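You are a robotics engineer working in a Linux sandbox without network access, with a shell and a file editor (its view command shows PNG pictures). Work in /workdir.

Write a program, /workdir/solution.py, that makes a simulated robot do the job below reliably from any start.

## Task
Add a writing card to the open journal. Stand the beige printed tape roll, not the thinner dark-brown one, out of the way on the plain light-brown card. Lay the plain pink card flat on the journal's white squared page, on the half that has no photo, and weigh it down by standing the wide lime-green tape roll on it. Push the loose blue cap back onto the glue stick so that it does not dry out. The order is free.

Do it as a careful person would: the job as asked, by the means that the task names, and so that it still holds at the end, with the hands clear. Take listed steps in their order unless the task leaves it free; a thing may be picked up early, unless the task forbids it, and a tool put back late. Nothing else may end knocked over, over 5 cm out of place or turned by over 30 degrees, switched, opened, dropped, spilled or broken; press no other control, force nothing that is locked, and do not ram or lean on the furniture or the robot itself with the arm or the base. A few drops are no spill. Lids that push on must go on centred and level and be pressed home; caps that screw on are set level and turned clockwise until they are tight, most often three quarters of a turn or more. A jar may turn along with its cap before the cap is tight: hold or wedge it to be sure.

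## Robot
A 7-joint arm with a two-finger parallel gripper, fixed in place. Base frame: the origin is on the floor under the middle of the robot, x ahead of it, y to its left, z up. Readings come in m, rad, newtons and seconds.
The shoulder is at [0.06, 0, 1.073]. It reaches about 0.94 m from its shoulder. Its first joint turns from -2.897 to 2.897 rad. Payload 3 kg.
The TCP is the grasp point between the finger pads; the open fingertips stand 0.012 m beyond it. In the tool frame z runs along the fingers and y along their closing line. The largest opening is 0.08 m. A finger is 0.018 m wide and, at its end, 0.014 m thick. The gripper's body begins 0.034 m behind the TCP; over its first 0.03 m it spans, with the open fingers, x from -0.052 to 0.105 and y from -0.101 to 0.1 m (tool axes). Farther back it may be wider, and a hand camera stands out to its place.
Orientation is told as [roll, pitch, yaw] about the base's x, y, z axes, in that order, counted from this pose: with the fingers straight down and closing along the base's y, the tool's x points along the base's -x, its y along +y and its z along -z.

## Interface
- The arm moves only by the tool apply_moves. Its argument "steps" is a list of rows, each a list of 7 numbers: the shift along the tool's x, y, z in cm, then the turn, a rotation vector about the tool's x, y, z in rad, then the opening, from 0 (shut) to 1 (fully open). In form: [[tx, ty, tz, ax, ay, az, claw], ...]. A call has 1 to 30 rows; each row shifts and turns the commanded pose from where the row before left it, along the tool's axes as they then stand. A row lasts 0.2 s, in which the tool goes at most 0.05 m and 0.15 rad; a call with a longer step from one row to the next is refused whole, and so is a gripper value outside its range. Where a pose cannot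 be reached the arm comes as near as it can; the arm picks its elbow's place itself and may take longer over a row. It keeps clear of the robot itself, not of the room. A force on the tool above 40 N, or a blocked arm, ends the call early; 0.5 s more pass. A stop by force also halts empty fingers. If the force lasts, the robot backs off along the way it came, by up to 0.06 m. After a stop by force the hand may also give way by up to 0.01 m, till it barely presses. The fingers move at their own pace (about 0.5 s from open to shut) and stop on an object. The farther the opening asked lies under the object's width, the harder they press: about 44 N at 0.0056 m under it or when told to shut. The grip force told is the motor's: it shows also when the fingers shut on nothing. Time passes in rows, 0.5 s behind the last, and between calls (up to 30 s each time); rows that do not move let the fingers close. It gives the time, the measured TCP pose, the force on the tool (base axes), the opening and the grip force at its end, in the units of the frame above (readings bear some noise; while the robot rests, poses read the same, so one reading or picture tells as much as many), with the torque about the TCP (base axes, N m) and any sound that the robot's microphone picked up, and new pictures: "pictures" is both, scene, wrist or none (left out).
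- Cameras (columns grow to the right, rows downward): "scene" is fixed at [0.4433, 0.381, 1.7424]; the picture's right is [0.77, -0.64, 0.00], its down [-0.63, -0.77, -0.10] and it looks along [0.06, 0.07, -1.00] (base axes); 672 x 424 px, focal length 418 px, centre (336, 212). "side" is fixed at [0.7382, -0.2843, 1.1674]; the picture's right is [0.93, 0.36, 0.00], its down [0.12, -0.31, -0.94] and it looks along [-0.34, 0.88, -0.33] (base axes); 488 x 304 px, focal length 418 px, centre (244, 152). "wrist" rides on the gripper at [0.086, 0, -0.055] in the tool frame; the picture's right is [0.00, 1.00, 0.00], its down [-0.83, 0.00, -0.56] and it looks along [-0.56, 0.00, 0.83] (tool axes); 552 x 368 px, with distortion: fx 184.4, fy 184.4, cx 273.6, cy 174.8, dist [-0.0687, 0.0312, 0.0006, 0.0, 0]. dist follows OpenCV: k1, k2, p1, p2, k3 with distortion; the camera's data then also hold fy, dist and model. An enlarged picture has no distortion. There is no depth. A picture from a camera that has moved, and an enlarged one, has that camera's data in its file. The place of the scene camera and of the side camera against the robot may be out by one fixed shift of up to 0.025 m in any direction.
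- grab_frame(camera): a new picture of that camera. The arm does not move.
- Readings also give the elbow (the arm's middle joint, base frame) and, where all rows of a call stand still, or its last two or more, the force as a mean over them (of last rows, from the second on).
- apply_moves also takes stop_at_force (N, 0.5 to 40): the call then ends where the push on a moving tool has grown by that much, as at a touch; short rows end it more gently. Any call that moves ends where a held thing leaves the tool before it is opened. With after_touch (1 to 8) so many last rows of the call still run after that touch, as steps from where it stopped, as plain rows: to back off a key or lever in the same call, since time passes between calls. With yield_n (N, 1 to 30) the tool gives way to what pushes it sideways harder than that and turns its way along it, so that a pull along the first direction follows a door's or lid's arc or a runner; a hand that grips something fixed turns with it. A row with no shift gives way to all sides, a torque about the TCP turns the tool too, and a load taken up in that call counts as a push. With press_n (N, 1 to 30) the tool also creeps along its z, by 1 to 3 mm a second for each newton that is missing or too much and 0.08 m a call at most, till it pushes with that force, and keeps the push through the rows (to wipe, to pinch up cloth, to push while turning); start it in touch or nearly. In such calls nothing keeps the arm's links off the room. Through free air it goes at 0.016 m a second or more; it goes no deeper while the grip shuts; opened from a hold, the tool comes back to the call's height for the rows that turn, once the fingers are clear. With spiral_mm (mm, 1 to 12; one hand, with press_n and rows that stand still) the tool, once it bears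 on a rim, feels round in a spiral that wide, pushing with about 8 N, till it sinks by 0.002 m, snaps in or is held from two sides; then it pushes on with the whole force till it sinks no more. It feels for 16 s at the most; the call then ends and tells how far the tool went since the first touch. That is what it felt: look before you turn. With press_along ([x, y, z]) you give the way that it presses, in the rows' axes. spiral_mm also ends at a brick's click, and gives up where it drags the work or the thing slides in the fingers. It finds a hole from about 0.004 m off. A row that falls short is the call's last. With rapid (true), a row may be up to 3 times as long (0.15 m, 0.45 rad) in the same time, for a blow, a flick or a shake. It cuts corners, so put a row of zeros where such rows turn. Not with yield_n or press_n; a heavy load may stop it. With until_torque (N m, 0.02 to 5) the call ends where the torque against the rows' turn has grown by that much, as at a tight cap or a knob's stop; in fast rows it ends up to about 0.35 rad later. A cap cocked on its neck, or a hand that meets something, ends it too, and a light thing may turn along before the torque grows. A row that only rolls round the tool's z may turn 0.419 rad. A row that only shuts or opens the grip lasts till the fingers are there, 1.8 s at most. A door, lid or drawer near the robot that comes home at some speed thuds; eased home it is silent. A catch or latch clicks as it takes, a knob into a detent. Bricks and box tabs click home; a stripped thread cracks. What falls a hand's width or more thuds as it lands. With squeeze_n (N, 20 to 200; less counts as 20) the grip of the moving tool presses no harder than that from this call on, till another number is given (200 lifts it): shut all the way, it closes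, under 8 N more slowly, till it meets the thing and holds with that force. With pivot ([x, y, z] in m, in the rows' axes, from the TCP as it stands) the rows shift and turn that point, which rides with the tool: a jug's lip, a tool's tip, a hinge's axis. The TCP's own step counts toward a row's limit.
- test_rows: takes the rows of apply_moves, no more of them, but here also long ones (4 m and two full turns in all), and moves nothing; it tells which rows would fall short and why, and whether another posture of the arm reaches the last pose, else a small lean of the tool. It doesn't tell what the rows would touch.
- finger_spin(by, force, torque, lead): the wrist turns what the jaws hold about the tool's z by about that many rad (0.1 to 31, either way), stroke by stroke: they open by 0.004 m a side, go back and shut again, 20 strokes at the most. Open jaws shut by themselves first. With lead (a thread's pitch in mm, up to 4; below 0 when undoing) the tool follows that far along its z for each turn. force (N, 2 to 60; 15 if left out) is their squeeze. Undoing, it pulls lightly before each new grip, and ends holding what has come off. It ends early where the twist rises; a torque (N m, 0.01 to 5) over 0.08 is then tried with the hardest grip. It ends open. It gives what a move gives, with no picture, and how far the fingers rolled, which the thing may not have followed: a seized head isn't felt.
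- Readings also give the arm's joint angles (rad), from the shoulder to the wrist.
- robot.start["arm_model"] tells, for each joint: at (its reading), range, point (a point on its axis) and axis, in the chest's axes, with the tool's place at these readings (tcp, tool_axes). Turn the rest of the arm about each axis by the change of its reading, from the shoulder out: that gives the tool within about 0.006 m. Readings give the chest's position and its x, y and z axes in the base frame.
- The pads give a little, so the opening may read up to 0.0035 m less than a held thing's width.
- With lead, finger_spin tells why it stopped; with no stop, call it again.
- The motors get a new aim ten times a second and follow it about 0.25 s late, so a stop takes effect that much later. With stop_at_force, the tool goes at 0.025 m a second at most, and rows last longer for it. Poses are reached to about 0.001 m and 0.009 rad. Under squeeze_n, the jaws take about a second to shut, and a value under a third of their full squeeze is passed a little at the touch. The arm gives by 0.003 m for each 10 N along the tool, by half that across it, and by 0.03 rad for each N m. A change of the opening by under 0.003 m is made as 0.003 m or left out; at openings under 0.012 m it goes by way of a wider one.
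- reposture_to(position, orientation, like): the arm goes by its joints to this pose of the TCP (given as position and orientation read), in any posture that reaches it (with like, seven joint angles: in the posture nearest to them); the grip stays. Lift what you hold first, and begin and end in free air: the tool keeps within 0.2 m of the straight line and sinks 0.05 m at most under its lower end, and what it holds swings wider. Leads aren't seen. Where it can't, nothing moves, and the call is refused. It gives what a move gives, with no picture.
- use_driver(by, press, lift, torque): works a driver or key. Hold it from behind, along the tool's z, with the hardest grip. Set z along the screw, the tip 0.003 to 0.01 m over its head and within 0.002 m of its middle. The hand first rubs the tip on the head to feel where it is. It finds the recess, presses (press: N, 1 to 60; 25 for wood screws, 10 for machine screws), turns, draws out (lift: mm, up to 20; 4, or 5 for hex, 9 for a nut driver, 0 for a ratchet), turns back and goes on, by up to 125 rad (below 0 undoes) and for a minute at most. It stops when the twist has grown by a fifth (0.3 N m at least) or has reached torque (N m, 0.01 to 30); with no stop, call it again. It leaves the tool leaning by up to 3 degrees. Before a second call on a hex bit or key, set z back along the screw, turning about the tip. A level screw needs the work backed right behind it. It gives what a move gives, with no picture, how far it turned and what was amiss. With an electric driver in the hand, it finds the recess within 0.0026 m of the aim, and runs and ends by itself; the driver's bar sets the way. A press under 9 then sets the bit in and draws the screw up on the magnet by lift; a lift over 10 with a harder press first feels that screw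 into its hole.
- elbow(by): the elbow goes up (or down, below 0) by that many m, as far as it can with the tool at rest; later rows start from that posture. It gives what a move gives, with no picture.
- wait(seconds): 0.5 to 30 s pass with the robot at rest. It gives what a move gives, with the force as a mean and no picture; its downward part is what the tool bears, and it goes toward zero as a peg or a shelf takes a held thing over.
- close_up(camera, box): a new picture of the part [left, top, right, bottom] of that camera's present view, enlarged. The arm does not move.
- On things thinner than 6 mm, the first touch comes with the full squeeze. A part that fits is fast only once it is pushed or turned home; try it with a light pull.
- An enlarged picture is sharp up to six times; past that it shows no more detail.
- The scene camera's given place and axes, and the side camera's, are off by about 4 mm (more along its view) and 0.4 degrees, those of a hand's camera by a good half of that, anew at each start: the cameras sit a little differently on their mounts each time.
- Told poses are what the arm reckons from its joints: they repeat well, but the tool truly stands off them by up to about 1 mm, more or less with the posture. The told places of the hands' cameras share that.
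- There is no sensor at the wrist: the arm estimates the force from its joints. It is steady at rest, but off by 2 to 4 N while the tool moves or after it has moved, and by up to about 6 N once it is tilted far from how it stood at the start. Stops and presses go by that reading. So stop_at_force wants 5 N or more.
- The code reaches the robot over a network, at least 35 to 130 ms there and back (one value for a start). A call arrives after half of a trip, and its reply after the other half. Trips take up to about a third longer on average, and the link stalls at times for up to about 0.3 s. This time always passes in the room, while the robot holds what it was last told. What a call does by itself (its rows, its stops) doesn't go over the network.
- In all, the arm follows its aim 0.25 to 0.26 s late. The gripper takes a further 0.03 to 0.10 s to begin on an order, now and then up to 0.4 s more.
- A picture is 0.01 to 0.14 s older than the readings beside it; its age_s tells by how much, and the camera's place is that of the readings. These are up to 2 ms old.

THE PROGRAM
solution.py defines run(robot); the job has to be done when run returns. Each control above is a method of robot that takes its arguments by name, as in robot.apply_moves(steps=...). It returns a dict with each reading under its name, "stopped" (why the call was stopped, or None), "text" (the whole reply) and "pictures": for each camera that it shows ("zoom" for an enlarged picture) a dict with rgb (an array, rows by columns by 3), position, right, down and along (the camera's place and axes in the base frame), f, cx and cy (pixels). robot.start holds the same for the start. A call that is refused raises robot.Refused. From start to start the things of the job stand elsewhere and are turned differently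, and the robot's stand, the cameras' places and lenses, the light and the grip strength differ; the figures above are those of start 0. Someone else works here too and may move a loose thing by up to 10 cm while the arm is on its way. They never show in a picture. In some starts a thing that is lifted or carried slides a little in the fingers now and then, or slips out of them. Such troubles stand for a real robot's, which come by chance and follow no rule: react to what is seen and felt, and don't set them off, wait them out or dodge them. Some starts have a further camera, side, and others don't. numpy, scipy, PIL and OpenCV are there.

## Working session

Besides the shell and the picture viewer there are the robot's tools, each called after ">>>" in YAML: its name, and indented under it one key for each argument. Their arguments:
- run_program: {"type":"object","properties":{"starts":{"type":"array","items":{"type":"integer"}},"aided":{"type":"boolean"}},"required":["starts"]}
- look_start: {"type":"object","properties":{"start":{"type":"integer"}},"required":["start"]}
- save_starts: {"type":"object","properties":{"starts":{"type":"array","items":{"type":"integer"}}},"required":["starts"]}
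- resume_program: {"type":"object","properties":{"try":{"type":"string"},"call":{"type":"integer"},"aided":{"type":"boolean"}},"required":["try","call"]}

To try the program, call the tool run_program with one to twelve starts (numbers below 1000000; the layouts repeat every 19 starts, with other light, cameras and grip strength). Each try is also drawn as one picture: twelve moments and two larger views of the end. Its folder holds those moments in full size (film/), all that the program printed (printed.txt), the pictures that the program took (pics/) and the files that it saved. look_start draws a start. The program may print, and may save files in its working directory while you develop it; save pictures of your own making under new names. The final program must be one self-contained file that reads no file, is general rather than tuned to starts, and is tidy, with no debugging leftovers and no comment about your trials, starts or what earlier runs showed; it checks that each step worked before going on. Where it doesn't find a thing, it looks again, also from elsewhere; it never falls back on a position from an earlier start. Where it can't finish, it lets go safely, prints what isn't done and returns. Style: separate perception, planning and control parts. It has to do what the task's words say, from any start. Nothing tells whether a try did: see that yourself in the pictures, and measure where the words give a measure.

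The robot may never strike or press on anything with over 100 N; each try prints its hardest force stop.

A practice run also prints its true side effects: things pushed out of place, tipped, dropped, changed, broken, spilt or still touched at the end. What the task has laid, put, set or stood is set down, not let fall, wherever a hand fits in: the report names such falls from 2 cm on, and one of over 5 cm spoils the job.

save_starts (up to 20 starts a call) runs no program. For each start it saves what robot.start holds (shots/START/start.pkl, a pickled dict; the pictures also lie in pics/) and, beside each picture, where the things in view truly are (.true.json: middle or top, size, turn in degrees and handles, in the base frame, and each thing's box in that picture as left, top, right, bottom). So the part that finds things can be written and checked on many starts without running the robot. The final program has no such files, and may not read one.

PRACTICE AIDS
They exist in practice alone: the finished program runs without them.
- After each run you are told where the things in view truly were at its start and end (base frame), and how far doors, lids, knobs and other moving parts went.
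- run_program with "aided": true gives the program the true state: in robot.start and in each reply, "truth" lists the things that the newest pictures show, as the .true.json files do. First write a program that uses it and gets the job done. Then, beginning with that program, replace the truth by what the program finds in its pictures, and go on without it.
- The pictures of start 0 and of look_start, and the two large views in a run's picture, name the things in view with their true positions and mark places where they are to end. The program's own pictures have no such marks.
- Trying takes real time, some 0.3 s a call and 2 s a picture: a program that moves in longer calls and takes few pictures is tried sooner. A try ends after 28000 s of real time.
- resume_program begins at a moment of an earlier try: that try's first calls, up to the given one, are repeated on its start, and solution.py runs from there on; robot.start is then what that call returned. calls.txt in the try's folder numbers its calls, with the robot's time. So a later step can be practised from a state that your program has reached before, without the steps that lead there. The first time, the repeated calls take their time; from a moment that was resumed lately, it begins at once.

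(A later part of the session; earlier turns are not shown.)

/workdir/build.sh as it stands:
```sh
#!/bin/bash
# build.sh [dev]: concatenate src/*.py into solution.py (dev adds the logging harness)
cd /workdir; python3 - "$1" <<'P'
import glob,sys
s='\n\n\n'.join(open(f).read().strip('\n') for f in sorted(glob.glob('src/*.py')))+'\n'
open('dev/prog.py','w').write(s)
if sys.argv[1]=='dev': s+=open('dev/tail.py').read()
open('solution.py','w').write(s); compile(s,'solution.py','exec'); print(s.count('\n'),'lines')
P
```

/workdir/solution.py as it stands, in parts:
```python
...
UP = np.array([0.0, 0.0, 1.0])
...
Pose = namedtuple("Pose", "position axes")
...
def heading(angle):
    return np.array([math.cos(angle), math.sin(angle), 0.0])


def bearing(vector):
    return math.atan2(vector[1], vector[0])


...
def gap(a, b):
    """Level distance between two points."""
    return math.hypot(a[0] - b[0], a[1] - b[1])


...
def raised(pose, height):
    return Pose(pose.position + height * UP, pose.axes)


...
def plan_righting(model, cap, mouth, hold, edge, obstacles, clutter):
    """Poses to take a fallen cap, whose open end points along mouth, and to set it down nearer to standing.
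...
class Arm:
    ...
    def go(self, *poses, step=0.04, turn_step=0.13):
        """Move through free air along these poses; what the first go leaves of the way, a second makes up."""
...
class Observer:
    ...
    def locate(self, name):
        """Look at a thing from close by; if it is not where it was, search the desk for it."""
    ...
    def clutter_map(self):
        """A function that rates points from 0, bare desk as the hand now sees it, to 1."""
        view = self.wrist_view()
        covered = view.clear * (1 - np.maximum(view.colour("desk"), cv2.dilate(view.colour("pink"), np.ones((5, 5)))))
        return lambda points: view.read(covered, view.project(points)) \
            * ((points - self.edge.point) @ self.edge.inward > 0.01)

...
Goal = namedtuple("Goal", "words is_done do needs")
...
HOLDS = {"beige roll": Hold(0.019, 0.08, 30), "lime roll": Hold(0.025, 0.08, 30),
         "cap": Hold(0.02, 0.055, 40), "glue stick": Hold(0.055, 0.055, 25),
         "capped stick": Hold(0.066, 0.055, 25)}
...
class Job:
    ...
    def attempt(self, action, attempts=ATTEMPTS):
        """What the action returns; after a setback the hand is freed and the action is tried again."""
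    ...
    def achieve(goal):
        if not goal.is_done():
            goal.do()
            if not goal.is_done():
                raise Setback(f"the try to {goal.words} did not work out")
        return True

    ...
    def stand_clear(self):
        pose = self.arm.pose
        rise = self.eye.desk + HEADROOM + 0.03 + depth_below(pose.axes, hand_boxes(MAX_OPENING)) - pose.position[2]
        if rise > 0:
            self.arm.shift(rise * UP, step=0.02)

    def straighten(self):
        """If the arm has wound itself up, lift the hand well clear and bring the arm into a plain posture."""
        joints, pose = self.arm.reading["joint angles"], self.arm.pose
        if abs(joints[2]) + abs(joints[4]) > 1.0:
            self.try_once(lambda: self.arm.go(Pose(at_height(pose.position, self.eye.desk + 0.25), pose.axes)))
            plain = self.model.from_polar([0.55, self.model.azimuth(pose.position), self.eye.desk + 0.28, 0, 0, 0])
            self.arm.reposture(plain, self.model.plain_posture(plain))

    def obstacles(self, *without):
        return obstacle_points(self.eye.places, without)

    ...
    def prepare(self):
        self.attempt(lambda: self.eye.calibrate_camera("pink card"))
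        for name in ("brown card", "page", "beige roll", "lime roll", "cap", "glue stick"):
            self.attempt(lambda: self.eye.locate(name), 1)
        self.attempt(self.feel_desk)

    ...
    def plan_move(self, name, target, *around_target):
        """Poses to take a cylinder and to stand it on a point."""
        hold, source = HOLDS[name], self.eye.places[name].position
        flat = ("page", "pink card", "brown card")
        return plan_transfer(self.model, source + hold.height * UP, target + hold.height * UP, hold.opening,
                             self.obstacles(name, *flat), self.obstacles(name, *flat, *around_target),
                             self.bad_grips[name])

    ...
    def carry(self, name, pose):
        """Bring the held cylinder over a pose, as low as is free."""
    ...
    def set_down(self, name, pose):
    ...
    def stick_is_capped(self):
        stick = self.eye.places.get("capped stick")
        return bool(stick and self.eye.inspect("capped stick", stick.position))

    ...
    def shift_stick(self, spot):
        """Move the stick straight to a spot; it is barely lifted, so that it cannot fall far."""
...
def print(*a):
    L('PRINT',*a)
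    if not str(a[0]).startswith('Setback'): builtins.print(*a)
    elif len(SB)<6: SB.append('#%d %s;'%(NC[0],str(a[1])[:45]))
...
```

```bash
cd /workdir; sed -n '/#12[0-9] /,$p' runs/040_start318/log.txt | sed 's/stopped in row [0-9]*: the force on the tool changed.*/TOUCH/' | cut -c1-170 | head -190
```

```text
  #120 apply 3  t 190.6 [0.6808, -0.1111, 0.8223] F [-2.0, -3.0, 0.0] w 0.0799 q-0.2,0.2 
  #121 SEE lime roll [ 0.6817 -0.11    0.7502] 170.8 score 0.88  err [ 0.7 -1. ]
  #122 apply 12 {'stop_at_force': 6} t 193.7 [0.6823, -0.1098, 0.7761] F [-0.5, -2.0, 0.7] w 0.0799 q-0.2,0.2 
  #123 SEE lime roll [ 0.6813 -0.11    0.7502] 170.8 score 0.88  err [ 0.3 -1. ]
  #124 apply 1 {'stop_at_force': 6} t 194.7 [0.6811, -0.1099, 0.7748] F [-1.1, -0.1, 0.0] w 0.0799 q-0.2,0.2 
  #125 apply 3 {'squeeze_n': 30} t 196.6 [0.6812, -0.11, 0.775] F [-0.8, 0.0, -0.4] w 0.0556 q-0.2,0.2 
carry lime roll
   TRUE wide lime [0.68, -0.11, 0.797] 67.0 1
  #126 apply 3  t 197.8 [0.6809, -0.1102, 0.8051] F [0.2, -0.8, 0.2] w 0.0556 q-0.2,0.2 
   TRUE wide lime [0.68, -0.152, 0.771] 62.0 9
  #127 apply 8  t 199.0 [0.6782, -0.2427, 0.8051] F [-1.1, -0.4, 0.3] w 0.0356 q-0.2,0.2 stopped in row 5: the held thing left the tool; the commanded pose is now the mea
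PRINT Setback: it slipped out of the fingers
recover
  #128 apply 2  t 200.0 [0.6783, -0.2427, 0.8055] F [-0.3, 0.3, 0.5] w 0.0456 q-0.2,0.2 
  #129 apply 5  t 201.6 [0.6779, -0.2426, 0.9025] F [1.2, -1.1, -1.1] w 0.0456 q-0.2,0.2 
locate lime roll
  #130 apply 5  t 203.1 [0.6655, -0.1077, 0.9011] F [0.6, -0.5, -1.0] w 0.0456 q-0.2,0.1 
  #131 SEE lime roll None r 0.035 0.18
  #132 SEE lime roll [ 0.6822 -0.1547  0.7502] 147.7 score 0.54  err [ 2.2 -2.7]
  #133 apply 2  t 204.3 [0.6682, -0.1505, 0.8994] F [0.5, 1.0, 0.0] w 0.0456 q-0.2,0.1 
  #134 SEE lime roll [ 0.6823 -0.1531  0.7502] 167.1 score 0.56  err [ 2.3 -1.1]
locate pink card
  #135 apply 7  t 206.5 [0.65, -0.3703, 0.8999] F [-1.2, 0.4, -0.3] w 0.0456 q-0.3,0.2 
  #136 SEE pink card [ 0.65   -0.3708  0.7542] 180.4 score 0.97  err [ 0.  -0.8]
locate lime roll
  #137 apply 7  t 208.7 [0.6667, -0.1492, 0.8989] F [0.1, -1.6, 0.2] w 0.0456 q-0.2,0.1 
  #138 SEE lime roll [ 0.6838 -0.1543  0.7502] 167.1 score 0.55  err [ 3.8 -2.3]
plan_move lime roll
  -> [array([ 0.64, -0.24,  0.78,  0.  ,  0.  , -0.  ]), array([ 0.7 , -0.56,  0.78,  0.  ,  0.  , -0.  ])]
take lime roll
  #139 apply 1  t 209.7 [0.6837, -0.1553, 0.874] F [0.3, -0.5, 2.6] w 0.0797 q-0.2,0.1 
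  #140 apply 3  t 210.9 [0.6841, -0.1538, 0.8215] F [0.8, -1.5, 0.5] w 0.0797 q-0.2,0.2 
  #141 SEE lime roll [ 0.6862 -0.1552  0.7502] 166.5 score 0.49  err [ 6.2 -3.2]
  #142 apply 12 {'stop_at_force': 6} t 214.1 [0.6863, -0.155, 0.7743] F [-1.4, -2.4, 1.5] w 0.0797 q-0.2,0.2 
  #143 SEE lime roll [ 0.6958 -0.1585  0.7502] 167.8 score 0.34  err [15.8 -6.5]
PRINT Setback: the lime roll has moved
recover
  #144 apply 2  t 215.3 [0.6863, -0.1552, 0.7746] F [-1.1, -2.5, 1.2] w 0.0797 q-0.2,0.2 
  #145 apply 7  t 217.3 [0.6857, -0.1541, 0.9024] F [-0.8, -1.0, -0.7] w 0.0797 q-0.2,0.1 
locate lime roll
  #146 apply 1  t 218.0 [0.681, -0.1548, 0.9026] F [-1.0, 1.5, -1.8] w 0.0797 q-0.2,0.1 
  #147 apply 1  t 218.8 [0.6803, -0.155, 0.9003] F [1.3, 1.2, -1.4] w 0.0797 q-0.2,0.1 
  #148 SEE lime roll [ 0.6821 -0.1528  0.7502] 168.2 score 0.56  err [ 2.1 -0.8]
locate pink card
  #149 apply 7  t 221.0 [0.6493, -0.3709, 0.9] F [0.2, 0.2, -0.3] w 0.0797 q-0.3,0.2 
  #150 SEE pink card [ 0.6503 -0.371   0.7542] 180.3 score 0.97  err [ 0.3 -1. ]
locate lime roll
  #151 apply 7  t 223.1 [0.6665, -0.1486, 0.8995] F [-2.3, -0.1, -0.7] w 0.0797 q-0.2,0.1 
  #152 SEE lime roll [ 0.684  -0.1546  0.7502] 166.0 score 0.55  err [ 4.  -2.6]
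plan_move lime roll
  -> [array([ 0.64, -0.24,  0.78, -1.5 ,  0.  , -0.  ]), array([ 0.7 , -0.56,  0.78,  0.  ,  0.  , -0.  ])]
take lime roll
  #153 apply 13  t 226.5 [0.6843, -0.1549, 0.8736] F [0.4, 0.5, 0.2] w 0.0797 q-0.5,0.4 
  #154 apply 3  t 227.7 [0.684, -0.154, 0.8224] F [-2.3, 0.7, -1.6] w 0.0797 q-0.4,0.4 
  #155 SEE lime roll [ 0.6776 -0.1558  0.7502] 75.3 score 0.56  err [-2.4 -3.8]
PRINT Setback: the lime roll has moved
recover
  #156 apply 2  t 228.9 [0.684, -0.154, 0.8225] F [-1.3, 0.0, -0.8] w 0.0797 q-0.4,0.4 
  #157 apply 5  t 230.7 [0.6836, -0.1542, 0.9027] F [0.4, -0.5, 0.9] w 0.0797 q-0.5,0.3 
locate lime roll
  #158 apply 13  t 233.8 [0.6622, -0.1515, 0.8996] F [-1.5, 0.2, -0.1] w 0.0797 q-0.2,0.1 
  #159 SEE lime roll [ 0.6834 -0.1536  0.7502] 167.2 score 0.55  err [ 3.4 -1.6]
locate pink card
  #160 apply 7  t 236.0 [0.6494, -0.3714, 0.8997] F [0.0, -1.4, 0.9] w 0.0797 q-0.3,0.2 
  #161 SEE pink card [ 0.6501 -0.371   0.7542] 0.4 score 0.99  err [ 0.1 -1. ]
locate lime roll
  #162 apply 7  t 238.1 [0.6685, -0.1496, 0.9002] F [-0.9, -0.1, -1.5] w 0.0797 q-0.2,0.1 
  #163 SEE lime roll [ 0.684  -0.1534  0.7502] 166.6 score 0.56  err [ 4.  -1.4]
plan_move lime roll
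  -> [array([ 0.64, -0.24,  0.78,  1.5 ,  0.  , -0.  ]), array([ 0.7 , -0.56,  0.78,  0.  ,  0.  , -0.  ])]
take lime roll
  #164 apply 13  t 241.5 [0.6841, -0.153, 0.8722] F [-2.1, 0.8, 0.6] w 0.0797 q0.0,-0.0 
  #165 apply 3  t 242.7 [0.684, -0.1538, 0.8223] F [-1.5, 0.3, 0.0] w 0.0797 q0.0,-0.0 
  #166 SEE lime roll [ 0.6814 -0.1504  0.7502] 166.6 score 0.56  err [1.4 1.6]
  #167 apply 12 {'stop_at_force': 6} t 245.9 [0.6808, -0.1509, 0.7762] F [-0.3, -0.5, -0.1] w 0.0797 q0.0,-0.0 
  #168 SEE lime roll [ 0.6819 -0.1492  0.7502] -108.9 score 0.43  err [1.9 2.8]
  #169 apply 1 {'stop_at_force': 6} t 246.9 [0.6825, -0.1489, 0.7747] F [-1.4, -1.4, 0.2] w 0.0797 q0.0,-0.0 
   TRUE wide lime [0.681, -0.153, 0.772] 63.0 3
  #170 apply 3 {'squeeze_n': 30} t 249.1 [0.6823, -0.1487, 0.7745] F [-2.7, -1.3, -0.5] w 0.0554 q0.0,-0.0 
carry lime roll
   TRUE wide lime [0.681, -0.152, 0.802] 63.0 3
  #171 apply 3  t 250.2 [0.6818, -0.1486, 0.8051] F [-1.0, 0.4, -0.2] w 0.0554 q0.0,-0.0 
   TRUE wide lime [0.648, -0.369, 0.803] -41.0 3
  #172 apply 15  t 253.8 [0.6512, -0.3709, 0.8056] F [-1.8, -1.1, -1.4] w 0.0554 q-0.3,0.3 
  #173 SEE pink card [ 0.6503 -0.3713  0.7542] 0.6 score 0.99  err [ 0.3 -1.3]
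set_down lime roll
  #174 apply 1  t 254.9 [0.65, -0.3713, 0.806] F [-1.6, -0.4, -0.9] w 0.0554 q-0.3,0.3 
   TRUE wide lime [0.647, -0.369, 0.795] -41.0 3
  #175 apply 3 {'stop_at_force': 6} t 256.0 [0.6506, -0.3714, 0.7974] F [-0.7, -1.1, 0.7] w 0.0554 q-0.3,0.4 
   TRUE wide lime [0.647, -0.369, 0.783] -41.0 3
  #176 apply 30 {'stop_at_force': 5} t 262.6 [0.6507, -0.3715, 0.7856] F [-0.9, -1.4, -0.2] w 0.0554 q-0.3,0.4 
   TRUE wide lime [0.647, -0.369, 0.776] -41.0 3
  #177 apply 19 {'stop_at_force': 5} t 267.0 [0.6505, -0.3715, 0.7782] F [0.5, 1.3, 0.7] w 0.0554 q-0.3,0.4 
   TRUE wide lime [0.647, -0.369, 0.771] -41.0 0
  #178 apply 2  t 268.3 [0.6505, -0.3715, 0.7782] F [0.5, 1.3, 1.2] w 0.0799 q-0.3,0.4 
  #179 apply 3  t 269.5 [0.6504, -0.3713, 0.8179] F [0.1, 1.8, -1.0] w 0.0799 q-0.3,0.3 
locate lime roll
  #180 apply 2  t 270.4 [0.6495, -0.3712, 0.8722] F [-1.5, -0.1, 0.3] w 0.0799 q-0.4,0.3 
  #181 apply 1  t 271.2 [0.6372, -0.3626, 0.8999] F [0.2, 0.3, -1.0] w 0.0799 q-0.4,0.3 
  #182 SEE lime roll [ 0.6479 -0.3703  0.7542] 147.4 score 0.89  err [ 0.9 -1.3]
  #183 SEE pink card [ 0.6505 -0.3708  0.7542] 0.4 score 0.68  err [ 0.5 -0.8]
cap_stick
locate glue stick
  #184 apply 14  t 275.0 [0.2322, -0.5234, 0.8994] F [-0.4, -0.8, -1.0] w 0.0799 q-0.7,0.3 
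  #185 SEE glue stick [ 0.2441 -0.562   0.7502] 108.4 score 0.85  err [ 0.1 -1. ]
locate cap
  #186 apply 7  t 277.1 [0.4332, -0.5492, 0.8999] F [-1.8, -2.6, 0.9] w 0.0799 q-0.5,0.4 
  #187 SEE cap [ 0.4404 -0.5606  0.7502] 124.3 score 0.75  err [ 0.4 -0.6]
plan_move cap glue stick
  -> [array([ 0.68, -0.97,  0.77,  0.  ,  0.  , -0.  ]), array([ 0.59, -1.25,  0.84,  0.  ,  0.  , -0.  ])]
take cap
  #188 apply 1  t 279.7 [0.44, -0.5607, 0.8733] F [-0.8, -0.2, 1.0] w 0.055 q-0.5,0.4 
  #189 apply 4  t 281.2 [0.4406, -0.5608, 0.8135] F [-0.2, -3.0, 0.5] w 0.055 q-0.5,0.5 
  #190 SEE cap [ 0.4396 -0.5606  0.7502] 124.3 score 0.75  err [-0.4 -0.6]
  #191 apply 11 {'stop_at_force': 6} t 284.1 [0.4396, -0.5605, 0.7705] F [-1.1, 0.5, -0.4] w 0.055 q-0.4,0.5 
  #192 SEE cap [ 0.4394 -0.5608  0.7502] 124.3 score 0.75  err [-0.6 -0.8]
  #193 apply 1 {'stop_at_force': 6} t 285.0 [0.4396, -0.5606, 0.7709] F [-1.6, -0.2, -0.8] w 0.055 q-0.4,0.5 
  #194 apply 3 {'squeeze_n': 40} t 286.3 [0.4395, -0.5607, 0.7703] F [-1.5, 0.0, -0.5] w 0.026 q-0.4,0.5 
carry cap
  #195 apply 7  t 287.9 [0.4393, -0.5599, 0.8533] F [0.4, 2.1, 0.8] w 0.0 q-0.5,0.4 stopped in row 6: the held thing left the tool; the commanded pose is now the measured
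PRINT Setback: it slipped out of the fingers
recover
  #196 apply 2  t 289.1 [0.4396, -0.5596, 0.8531] F [0.9, 2.0, 1.5] w 0.04 q-0.5,0.4 
  #197 apply 3  t 290.2 [0.4387, -0.56, 0.9034] F [-0.5, -1.8, 0.3] w 0.04 q-0.5,0.4 
cap_stick
locate glue stick
  #198 apply 7  t 292.2 [0.2311, -0.5229, 0.8993] F [-2.8, 0.8, 0.9] w 0.04 q-0.7,0.3 
  #199 SEE glue stick [ 0.2447 -0.5625  0.7502] 108.8 score 0.87  err [ 0.7 -1.5]
locate cap
  #200 apply 7  t 294.3 [0.4325, -0.5513, 0.8989] F [-1.2, -0.2, 1.1] w 0.04 q-0.5,0.4 
  #201 SEE cap [ 0.4416 -0.5625  0.7502] 124.2 score 0.76  err [ 0.6 -0.5]
  #203 SEE cap [ 0.4416 -0.5626  0.7502] 124.2 score 0.76  err [ 0.6 -0.6]
plan_move cap glue stick
  -> [array([ 0.68, -0.97,  0.77,  0.  ,  0.  , -0.  ]), array([ 0.59, -1.25,  0.84,  0.  ,  0.  , -0.  ])]
take cap
  #204 apply 1  t 297.2 [0.4411, -0.5622, 0.8733] F [0.1, 0.3, 0.7] w 0.055 q-0.5,0.4 
  #205 apply 4  t 298.6 [0.442, -0.5623, 0.8133] F [-2.3, 0.1, -1.2] w 0.055 q-0.4,0.5 
  #206 SEE cap [ 0.4412 -0.5626  0.7502] 124.2 score 0.76  err [ 0.2 -0.6]
  #207 apply 11 {'stop_at_force': 6} t 301.5 [0.4409, -0.5624, 0.7708] F [0.1, -3.0, 0.3] w 0.055 q-0.4,0.5 
  #208 SEE cap [ 0.4408 -0.562   0.7502] 124.2 score 0.76  err [-0.2 -0. ]
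  #209 apply 1 {'stop_at_force': 6} t 302.4 [0.4408, -0.5624, 0.7699] F [0.2, -2.6, 1.3] w 0.055 q-0.4,0.5 
  #210 apply 3 {'squeeze_n': 40} t 303.8 [0.4408, -0.5623, 0.7698] F [0.3, -2.6, 1.1] w 0.0259 q-0.4,0.5 
carry cap
   TRUE glue cap [0.441, -0.561, 0.864] -60.0 1
  #211 apply 7  t 305.7 [0.4408, -0.5619, 0.8696] F [-0.7, -0.5, -1.5] w 0.026 q-0.5,0.4 
   TRUE glue cap [0.245, -0.562, 0.865] -77.0 1
  #212 apply 6  t 307.5 [0.2448, -0.5622, 0.8701] F [-0.1, 0.1, 0.2] w 0.026 q-0.6,0.4 
centre_cap
   TRUE glue cap [0.245, -0.562, 0.858] -76.0 2
  #213 apply 1  t 308.4 [0.2447, -0.5622, 0.8631] F [-0.2, -0.5, -0.9] w 0.026 q-0.6,0.5 
  held cap [1.0965 0.1105 0.1359] share 0.90 ('err', array([ 0.1471, -1.2073, -0.3641]), 1)
  #215 SEE glue stick [ 0.2445 -0.562   0.7502] 108.8 score 0.87  err [ 0.5 -1. ]
  #216 apply 1  t 309.5 [0.2439, -0.5612, 0.8637] F [-2.4, -2.8, 0.8] w 0.026 q-0.6,0.5 
  held cap [ 1.1548 -0.3315 -0.5757] share 0.87 ('err', array([-0.0546, -1.4005, -0.4757]), 1)
  #218 SEE glue stick [ 0.2443 -0.5624  0.7502] 108.8 score 0.87  err [ 0.3 -1.4]
  -> [ 0.2443 -0.5612  0.8354]
   TRUE glue cap [0.244, -0.561, 0.831] -76.0 1
  #219 apply 21 {'stop_at_force': 6} t 314.6 [0.2444, -0.5618, 0.836] F [-2.1, 0.2, 2.6] w 0.026 q-0.6,0.5 TOUCH
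  #220 apply 4 {'stop_at_force': 5} t 315.8 [0.2443, -0.5619, 0.8361] F [-2.5, -0.3, 2.8] w 0.026 q-0.6,0.5 TOUCH
  #221 apply 8 {'press_n': 15} t 318.0 [0.2442, -0.5626, 0.8356] F [-3.7, 1.5, 16.3] w 0.026 q-0.6,0.5 
  #222 apply 8 {'press_n': 30} t 320.1 [0.2441, -0.5635, 0.8346] F [-1.4, 5.5, 28.2] w 0.026 q-0.6,0.5 
  #223 apply 3  t 321.3 [0.2443, -0.5636, 0.8346] F [-1.5, 4.8, 29.5] w 0.026 q-0.6,0.5 
  #224 apply 6 {'press_n': 3} t 323.1 [0.2441, -0.562, 0.8347] F [-0.7, -1.6, 3.8] w 0.026 q-0.6,0.5 
  #225 apply 2  t 324.4 [0.2442, -0.5615, 0.8342] F [-1.3, -0.6, 0.2] w 0.0552 q-0.6,0.5 
  #226 apply 5  t 326.0 [0.244, -0.5614, 0.8747] F [-1.8, 0.1, -0.1] w 0.0552 q-0.6,0.4 
  #227 apply 2  t 326.9 [0.2296, -0.5184, 0.8991] F [-1.0, 1.1, -0.4] w 0.0552 q-0.7,0.3 
  #228 SEE capped stick [ 0.2459 -0.5624  0.7502] 108.8 score 0.99  err [ 0.9 -1.4]
locate beige roll
  #229 apply 12  t 330.0 [0.4405, -0.2245, 0.9004] F [-2.2, 1.5, 0.1] w 0.0552 q-0.4,-0.0 
  #230 SEE beige roll [ 0.45   -0.2303  0.7502] 149.6 score 0.44  err [ 1.  -0.3]
  #231 SEE brown card [ 0.451  -0.2305  0.7502] 38.4 score 1.00  err [ 1.  -0.5]
locate pink card
  #232 apply 8  t 332.4 [0.6505, -0.3707, 0.8996] F [-1.4, -0.1, 0.3] w 0.0552 q-0.3,0.3 
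  #233 SEE pink card [ 0.6504 -0.3708  0.7542] 0.4 score 0.73  err [ 0.4 -0.8]
  #234 SEE page [ 0.6502 -0.3718  0.7502] 2.0 score 0.59  err [ 1.2 -0.8]
locate lime roll
  #235 apply 1  t 333.4 [0.6337, -0.3621, 0.9001] F [-0.7, -2.0, 0.5] w 0.0552 q-0.4,0.3 
  #236 SEE lime roll [ 0.6478 -0.3702  0.7542] 149.0 score 0.91  err [ 0.8 -1.2]
  #237 SEE pink card [ 0.6503 -0.3708  0.7542] 0.4 score 0.73  err [ 0.3 -0.8]
  #238 apply 14  t 337.2 [0.2325, -0.5198, 0.9016] F [-1.8, -0.4, -1.2] w 0.0552 q-0.7,0.3 
  #239 SEE capped stick [ 0.2458 -0.5624  0.7502] 108.2 score 0.99  err [ 0.8 -1.4]
  #240 apply 1  t 338.0 [0.2326, -0.5198, 0.9025] F [-1.6, 0.5, -2.2] w 0.0552 q-0.7,0.3 
PRINT All done.
real 381.7939112186432 cpu 13.353040227
```

```bash
cd /workdir; cat dev/y5.py; echo ------; cat dev/y6.py
```

```text
_sb=shows_bore
def shows_bore(view,cap):
    r=_sb(view,cap); VIEWS[-1].update(cap=tuple(cap),state=STATE[0]); L('  bore',r,STATE[0]); return r
STATE=['up']
def _run(robot):
    job=Job(robot); eye=job.eye; arm=job.arm; m=job.model
    job.attempt(lambda: eye.calibrate_camera("pink card"))
    for name in ("brown card","page","glue stick"): job.attempt(lambda: eye.locate(name),1)
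    job.attempt(job.feel_desk)
    cap=eye.locate('cap'); eye.cap_mouth()
    ob=lambda:job.obstacles('cap','pink card','brown card')
    def move(mouth):
        cl=eye.clutter_map(); cap=eye.places['cap']; seen=eye.cap_mouth(); eye.places['cap']=cap
        take,put=plan_righting(m,cap,mouth,HOLDS['cap'],eye.edge,ob(),cl)
        L('PLAN',m.to_polar(take),m.to_polar(put),'mouth',mouth,'seen',seen)
        builtins.print('ok' if seen@mouth>0.7 else 'WRONG',end=' ')
        job.take('cap',take); job.carry('cap',put); job.set_down('cap',put); job.straighten(); eye.locate('cap')
        return put.axes@take.axes.T@mouth
    def snap(v):
        if abs(v[2])>0.7: return UP*np.sign(v[2])
        c=eye.places['cap']; h=heading(c.yaw); return h*np.sign(h@v)
    mouth=-UP
    try:
        for i in range(9):
            c=eye.places['cap']; STATE[0]=tuple(mouth)
            if c.lying and i<4:     # turn the closed end down
                cl=eye.clutter_map(); seen=eye.cap_mouth(); builtins.print('ok' if seen@mouth>0.7 else 'WRONG',end=' ')
                take,put=plan_righting(m,c,-mouth,HOLDS['cap'],eye.edge,ob(),cl)
                L('PLAN',m.to_polar(take),m.to_polar(put))
                job.take('cap',take); job.carry('cap',put); job.set_down('cap',put); job.straighten(); eye.locate('cap'); mouth=put.axes@take.axes.T@mouth
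            else: mouth=move(mouth)
            mouth=snap(mouth); builtins.print(mouth.round(1),eye.places['cap'].lying,end='; ')
            if i>3 and mouth[2]<-0.5: break
        STATE[0]=tuple(mouth); builtins.print(eye.cap_mouth())
    except Setback as e: builtins.print('SB',e)
------
def _run(robot):
    job=Job(robot); eye=job.eye; arm=job.arm; m=job.model
    job.prepare()
    cap=eye.locate('cap'); stick=eye.locate('glue stick')
    rng=np.random.default_rng(int(abs(stick.position[0])*1e4))
    a=bearing(stick.position-cap.position)+rng.uniform(-1,1)
    spot=cap.position+0.031*heading(a)
    def bring():
        eye.locate('glue stick')
        take,put=job.plan_move('glue stick',spot); job.take('glue stick',take); job.put_back=None
        arm.go(raised(arm.pose,0.003),raised(Pose(put.position,take.axes),0.003),step=0.008); job.set_down('glue stick',Pose(put.position,take.axes)); job.stand_clear()
    job.attempt(bring,2)
    builtins.print('gap',round(gap(eye.locate('cap').position,eye.locate('glue stick').position),3))
    g=Goal('cap',job.stick_is_capped,job.cap_stick,None)
    builtins.print(job.attempt(lambda:job.achieve(g)))
    g=Goal('home',job.stick_is_home,lambda:job.shift_stick(job.stick_home),None)
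    builtins.print(job.attempt(lambda:job.achieve(g)),job.stick_home,job.stick_is_capped())
```

```bash
cd /workdir; cat > dev/y7.py <<'EOF'
def _run(robot):
    job=Job(robot); eye=job.eye; arm=job.arm; m=job.model
    job.prepare()
    ob=lambda:job.obstacles('cap','pink card','brown card')
    def tip():
        for _ in range(3):
            cap=eye.locate('cap')
            if cap.lying: return
            take,put=plan_righting(m,cap,-UP,HOLDS['cap'],eye.edge,ob(),eye.clutter_map())
            job.take('cap',take); job.carry('cap',put); job.set_down('cap',put); job.straighten()
    job.attempt(tip,2)
    cap=eye.locate('cap'); stick=eye.locate('glue stick')
    rng=np.random.default_rng(int(abs(stick.position[0])*1e4))
    a=bearing(stick.position-cap.position)+rng.uniform(-1,1)
    spot=cap.position+0.042*heading(a)
    def bring():
        eye.locate('glue stick')
        take,put=job.plan_move('glue stick',spot); job.take('glue stick',take); job.put_back=None
        arm.go(raised(arm.pose,0.003),raised(Pose(put.position,take.axes),0.003),step=0.008); job.set_down('glue stick',Pose(put.position,take.axes)); job.stand_clear()
    job.attempt(bring,2)
    builtins.print('lying',cap.lying,'gap',round(gap(eye.locate('cap').position,eye.locate('glue stick').position),3))
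    g=Goal('cap',job.stick_is_capped,job.cap_stick,None)
    builtins.print(job.attempt(lambda:job.achieve(g)))
    g=Goal('home',job.stick_is_home,lambda:job.shift_stick(job.stick_home),None)
    builtins.print(job.attempt(lambda:job.achieve(g)),job.stick_home,job.stick_is_capped())
EOF
./build.sh dev; cat solution.py dev/y7.py > s.tmp && mv s.tmp solution.py
```

```text
1823 lines
```

>>> run_program:
  starts: [14,6,9,1]
  aided: true

```text
start 14: the program ran to its end; ended at 361 s after 224 calls; force stops 0; side effects: glue stick/cap tipped; glue stick was pushed out of place; picture: runs/041_start14/film.png
truly, at the start (base frame, m): vintage label tape roll middle [0.65, -0.347, 0.767], turned 35.0 degrees; kraft journalling card middle [0.45, -0.229, 0.75], turned -52.0 degrees; pink journalling card middle [0.307, -0.284, 0.75], turned 82.0 degrees; squared page lower half top [0.649, -0.371, 0.754], turned -88.0 degrees; wide lime tape roll middle [0.681, -0.109, 0.766], turned 67.0 degrees; glue stick middle [0.244, -0.561, 0.79], turned 52.0 degrees; glue cap middle [0.44, -0.56, 0.764], turned -90.0 degrees
truly, at the end (base frame, m): vintage label tape roll middle [0.65, -0.347, 0.767], turned 35.0 degrees; kraft journalling card middle [0.45, -0.229, 0.75], turned -52.0 degrees; pink journalling card middle [0.307, -0.284, 0.75], turned 82.0 degrees; squared page lower half top [0.649, -0.371, 0.754], turned -88.0 degrees; wide lime tape roll middle [0.681, -0.109, 0.766], turned 67.0 degrees; glue stick middle [0.411, -0.532, 0.79], turned 51.0 degrees; glue cap middle [0.436, -0.568, 0.763], turned -2.0 degrees; bead page marker middle [0.593, -0.437, 0.755], turned to 0.4 degrees (shut -100.0, open 100.0); bead page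 marker middle [0.592, -0.421, 0.755], turned to 0.4 degrees (shut -100.0, open 100.0); small kraft tape roll middle [0.61, -0.623, 0.756], turned -168.0 degrees; double-sided tape roll middle [0.538, -0.738, 0.754], turned 177.0 degrees; black tape roll middle [0.669, -0.617, 0.756], turned 145.0 degrees; playground photo middle [0.611, -0.708, 0.751], its own corners [[0.549, -0.68, 0.751], [0.563, -0.756, 0.751], [0.673, -0.735, 0.751], [0.659, -0.66, 0.751]], 100% lying open; botanical book page middle [0.608, -0.728, 0.75], its own corners [[0.52, -0.69, 0.75], [0.555, -0.808, 0.75], [0.697, -0.766, 0.75], [0.662, -0.648, 0.75]], 100% lying open; checked page middle [0.708, -0.468, 0.757], turned to -0.0 degrees (shut 0.0, open 180.0); tea-stained page middle [0.708, -0.47, 0.756], turned to -0.0 degrees (shut 0.0, open 180.0)
truly, parts that move: bead page marker turns from -100 (shut) to 100 (open) degrees: 0.4 at the start, 0.4 to 0.4 on the way, 0.4 at the end; bead page marker turns from -100 (shut) to 100 (open) degrees: 0.4 at the start, 0.4 to 0.4 on the way, 0.4 at the end; squared page turns from 0 (shut) to 180 (open) degrees: 180 at the start, 180 to 180 on the way, 180 at the end; journal front cover turns from 0 (shut) to 180 (open) degrees: 180 at the start, 180 to 180 on the way, 180 at the end; checked page turns from 0 (shut) to 180 (open) degrees: -0 at the start, -0 to -0 on the way, -0 at the end; tea-stained page turns from 0 (shut) to 180 (open) degrees: -0 at the start, -0 to -0 on the way, -0 at the end; blue page turns from 0 (shut) to 180 (open) degrees: -0 at the start, -0 to -0 on the way, -0 at the end; wallet flap turns from 179 (shut) to 0 (open) degrees: -0 at the start, -0 to -0 on the way, -0 at the end
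lying True gap 0.044
None
True [ 0.4113 -0.5314  0.7504] False
card [-339.2   98.1] -10 lime [379.6 162.3] beige [ 196.2 -124.4] | #140 the hand has no room, or no reach, to look in; #156 the cap has moved; #172 the cap has moved; #188 the cap has moved; #206 the cap has moved;

start 6: the program ran to its end; ended at 302 s after 183 calls; force stops 0; side effects: glue stick/cap tipped; picture: runs/041_start6/film.png
truly, at the start (base frame, m): vintage label tape roll middle [0.671, -0.399, 0.767], turned -7.0 degrees; kraft journalling card middle [0.431, -0.242, 0.75], turned 106.0 degrees; pink journalling card middle [0.32, -0.307, 0.75], turned 177.0 degrees; squared page lower half top [0.649, -0.421, 0.754], turned -88.0 degrees; wide lime tape roll middle [0.681, -0.159, 0.766], turned 67.0 degrees; glue stick middle [0.296, -0.636, 0.79], turned -10.0 degrees; pen cap middle [0.499, -0.11, 0.756], turned -88.0 degrees; black journal pen middle [0.497, -0.056, 0.755], turned -88.0 degrees; meadow sticker photo middle [0.566, -0.027, 0.751], turned -90.0 degrees; beach sticker photo middle [0.566, 0.057, 0.751], turned -90.0 degrees; floral washi strip middle [0.642, -0.03, 0.751], turned -89.0 degrees; sticker liner board middle [0.63, 0.015, 0.751], turned -90.0 degrees; vintage washi strip middle [0.642, 0.06, 0.751], turned -88.0 degrees; star washi strip middle [0.678, -0.03, 0.751], turned -91.0 degrees; navy washi strip middle [0.678, 0.06, 0.751], turned -90.0 degrees; word sticker middle [0.724, -0.04, 0.751], turned -90.0 degrees
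truly, at the end (base frame, m): vintage label tape roll middle [0.671, -0.399, 0.767], turned -7.0 degrees; kraft journalling card middle [0.431, -0.242, 0.75], turned 106.0 degrees; pink journalling card middle [0.32, -0.307, 0.75], turned 177.0 degrees; squared page lower half top [0.649, -0.421, 0.754], turned -88.0 degrees; wide lime tape roll middle [0.681, -0.159, 0.766], turned 67.0 degrees; glue stick middle [0.407, -0.587, 0.79], turned -11.0 degrees; glue cap middle [0.437, -0.616, 0.763], turned -3.0 degrees; bead page marker middle [0.593, -0.488, 0.755], turned to 0.4 degrees (shut -100.0, open 100.0); bead page marker middle [0.592, -0.471, 0.755], turned to 0.4 degrees (shut -100.0, open 100.0); small kraft tape roll middle [0.61, -0.673, 0.756], turned -168.0 degrees; double-sided tape roll middle [0.538, -0.788, 0.754], turned 177.0 degrees; black tape roll middle [0.669, -0.667, 0.756], turned 145.0 degrees; playground photo middle [0.611, -0.758, 0.751], its own corners [[0.549, -0.731, 0.751], [0.563, -0.806, 0.751], [0.673, -0.785, 0.751], [0.659, -0.71, 0.751]], 100% lying open; botanical book page middle [0.608, -0.778, 0.75], its own corners [[0.52, -0.74, 0.75], [0.555, -0.858, 0.75], [0.697, -0.816, 0.75], [0.662, -0.698, 0.75]], 100% lying open; checked page middle [0.708, -0.518, 0.757], turned to -0.0 degrees (shut 0.0, open 180.0); tea-stained page middle [0.708, -0.52, 0.756], turned to -0.0 degrees (shut 0.0, open 180.0)
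truly, parts that move: bead page marker turns from -100 (shut) to 100 (open) degrees: 0.4 at the start, 0.4 to 0.4 on the way, 0.4 at the end; bead page marker turns from -100 (shut) to 100 (open) degrees: 0.4 at the start, 0.4 to 0.4 on the way, 0.4 at the end; squared page turns from 0 (shut) to 180 (open) degrees: 180 at the start, 180 to 180 on the way, 180 at the end; journal front cover turns from 0 (shut) to 180 (open) degrees: 180 at the start, 180 to 180 on the way, 180 at the end; checked page turns from 0 (shut) to 180 (open) degrees: -0 at the start, -0 to -0 on the way, -0 at the end; tea-stained page turns from 0 (shut) to 180 (open) degrees: -0 at the start, -0 to -0 on the way, -0 at the end; blue page turns from 0 (shut) to 180 (open) degrees: -0 at the start, -0 to -0 on the way, -0 at the end; wallet flap turns from 179 (shut) to 0 (open) degrees: -0 at the start, -0 to -0 on the way, -0 at the end
lying True gap 0.041
None
True [ 0.4075 -0.5878  0.7507] False
card [-322.4  125.8] 85 lime [365.9 134.6] beige [ 234.1 -166.4] | #99 the hand has no room, or no reach, to look in; #115 the cap has moved; #131 the cap has moved; #147 the cap has moved; #163 the cap has moved;

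start 9: the program ran to its end; ended at 275 s after 170 calls; force stops 0; side effects: glue stick was pushed out of place; picture: runs/041_start9/film.png
truly, at the start (base frame, m): vintage label tape roll middle [0.598, 0.552, 0.767], turned 152.0 degrees; kraft journalling card middle [0.228, 0.457, 0.75], turned -107.0 degrees; pink journalling card middle [0.327, 0.315, 0.75], turned 86.0 degrees; squared page lower half top [0.58, 0.55, 0.754], turned -43.0 degrees; wide lime tape roll middle [0.417, 0.758, 0.766], turned 112.0 degrees; glue stick middle [0.637, -0.063, 0.79], turned -111.0 degrees; glue cap middle [0.566, 0.269, 0.764], turned -45.0 degrees
truly, at the end (base frame, m): vintage label tape roll middle [0.598, 0.552, 0.767], turned 152.0 degrees; kraft journalling card middle [0.228, 0.457, 0.75], turned -107.0 degrees; pink journalling card middle [0.327, 0.315, 0.75], turned 86.0 degrees; squared page lower half top [0.58, 0.55, 0.754], turned -43.0 degrees; wide lime tape roll middle [0.417, 0.758, 0.766], turned 112.0 degrees; glue stick middle [0.591, 0.229, 0.79], turned -110.0 degrees; glue cap middle [0.591, 0.229, 0.829], turned -90.0 degrees; double-sided tape roll middle [0.761, 0.212, 0.754], turned -138.0 degrees; small kraft tape roll middle [0.731, 0.344, 0.756], turned -123.0 degrees; playground photo middle [0.791, 0.285, 0.751], its own corners [[0.728, 0.261, 0.751], [0.791, 0.218, 0.751], [0.854, 0.31, 0.751], [0.791, 0.353, 0.751]], 100% lying open; bead page marker middle [0.587, 0.464, 0.755], turned to 0.4 degrees (shut -100.0, open 100.0); botanical book page middle [0.804, 0.269, 0.75], its own corners [[0.714, 0.233, 0.75], [0.822, 0.175, 0.75], [0.893, 0.305, 0.75], [0.785, 0.363, 0.75]], 100% lying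 open; bead page marker middle [0.575, 0.474, 0.755], turned to 0.4 degrees (shut -100.0, open 100.0); black tape roll middle [0.768, 0.39, 0.756], turned -170.0 degrees; navy tape roll middle [0.82, 0.333, 0.757], turned -29.0 degrees; charcoal tape roll middle [0.865, 0.311, 0.761], turned 18.0 degrees
truly, parts that move: bead page marker turns from -100 (shut) to 100 (open) degrees: 0.4 at the start, 0.4 to 0.4 on the way, 0.4 at the end; bead page marker turns from -100 (shut) to 100 (open) degrees: 0.4 at the start, 0.4 to 0.4 on the way, 0.4 at the end; squared page turns from 0 (shut) to 180 (open) degrees: 180 at the start, 180 to 180 on the way, 180 at the end; journal front cover turns from 0 (shut) to 180 (open) degrees: 180 at the start, 180 to 180 on the way, 180 at the end; checked page turns from 0 (shut) to 180 (open) degrees: -0 at the start, -0 to -0 on the way, -0 at the end; tea-stained page turns from 0 (shut) to 180 (open) degrees: -0 at the start, -0 to -0 on the way, -0 at the end; blue page turns from 0 (shut) to 180 (open) degrees: -0 at the start, -0 to -0 on the way, -0 at the end; page marker knot turns from -85 (shut) to 85 (open) degrees: -0 at the start, -0 to -0 on the way, -0 at the end
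lying True gap 0.044
True
True [0.5913 0.2295 0.7503] True
card [-344.4   26.4] -52 lime [385.3 235.1] beige [ 320.2 -206.1] | #97 the hand has no room, or no reach, to look in;

start 1: the program ran to its end; ended at 208 s after 132 calls; force stops 0; side effects: glue stick/cap tipped; picture: runs/041_start1/film.png
truly, at the start (base frame, m): vintage label tape roll middle [0.451, 0.713, 0.767], turned -31.0 degrees; kraft journalling card middle [0.327, 0.509, 0.75], turned -103.0 degrees; pink journalling card middle [0.363, 0.333, 0.75], turned -77.0 degrees; squared page lower half top [0.471, 0.699, 0.754], turned 2.0 degrees; wide lime tape roll middle [0.209, 0.731, 0.766], turned 157.0 degrees; glue stick middle [0.757, 0.387, 0.79], turned 154.0 degrees; pen cap middle [0.16, 0.549, 0.756], turned 2.0 degrees; black journal pen middle [0.106, 0.547, 0.755], turned 2.0 degrees; meadow sticker photo middle [0.077, 0.616, 0.751], turned 0.0 degrees; beach sticker photo middle [-0.007, 0.616, 0.751], turned 0.0 degrees; floral washi strip middle [0.08, 0.692, 0.751], turned 1.0 degrees; sticker liner board middle [0.035, 0.68, 0.751], turned 0.0 degrees
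truly, at the end (base frame, m): vintage label tape roll middle [0.451, 0.713, 0.767], turned -31.0 degrees; kraft journalling card middle [0.327, 0.509, 0.75], turned -103.0 degrees; pink journalling card middle [0.363, 0.333, 0.75], turned -77.0 degrees; squared page lower half top [0.471, 0.699, 0.754], turned 2.0 degrees; wide lime tape roll middle [0.209, 0.731, 0.766], turned 157.0 degrees; glue stick middle [0.705, 0.496, 0.79], turned 154.0 degrees; glue cap middle [0.665, 0.49, 0.763], turned 90.0 degrees; small kraft tape roll middle [0.723, 0.66, 0.756], turned -78.0 degrees; bead page marker middle [0.537, 0.643, 0.755], turned to 0.4 degrees (shut -100.0, open 100.0); double-sided tape roll middle [0.838, 0.588, 0.754], turned -93.0 degrees; bead page marker middle [0.521, 0.642, 0.755], turned to 0.4 degrees (shut -100.0, open 100.0); playground photo middle [0.808, 0.661, 0.751], its own corners [[0.78, 0.599, 0.751], [0.856, 0.613, 0.751], [0.835, 0.723, 0.751], [0.76, 0.709, 0.751]], 100% lying open; black tape roll middle [0.717, 0.719, 0.756], turned -125.0 degrees; botanical book page middle [0.828, 0.658, 0.75], its own corners [[0.79, 0.57, 0.75], [0.908, 0.605, 0.75], [0.866, 0.747, 0.75], [0.748, 0.712, 0.75]], 100% lying open; navy tape roll middle [0.794, 0.715, 0.757], turned 16.0 degrees; narrow pink tape roll middle [0.696, 0.776, 0.767], turned -172.0 degrees
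truly, parts that move: bead page marker turns from -100 (shut) to 100 (open) degrees: 0.4 at the start, 0.4 to 0.4 on the way, 0.4 at the end; bead page marker turns from -100 (shut) to 100 (open) degrees: 0.4 at the start, 0.4 to 0.4 on the way, 0.4 at the end; squared page turns from 0 (shut) to 180 (open) degrees: 180 at the start, 180 to 180 on the way, 180 at the end; journal front cover turns from 0 (shut) to 180 (open) degrees: 180 at the start, 180 to 180 on the way, 180 at the end; checked page turns from 0 (shut) to 180 (open) degrees: -0 at the start, -0 to -0 on the way, -0 at the end; tea-stained page turns from 0 (shut) to 180 (open) degrees: -0 at the start, -0 to -0 on the way, -0 at the end; blue page turns from 0 (shut) to 180 (open) degrees: -0 at the start, -0 to -0 on the way, -0 at the end; wallet flap turns from 179 (shut) to 0 (open) degrees: -0 at the start, -0 to -0 on the way, -0 at the end
lying True gap 0.041
None
True None False
card [-361.6  122.9] -79 lime [403.6 139. ] beige [ 199.7 -131.8] | #90 the cap has moved; #100 the cap has moved; #110 the cap has moved; #120 the cap has moved; #130 the cap has moved;
```

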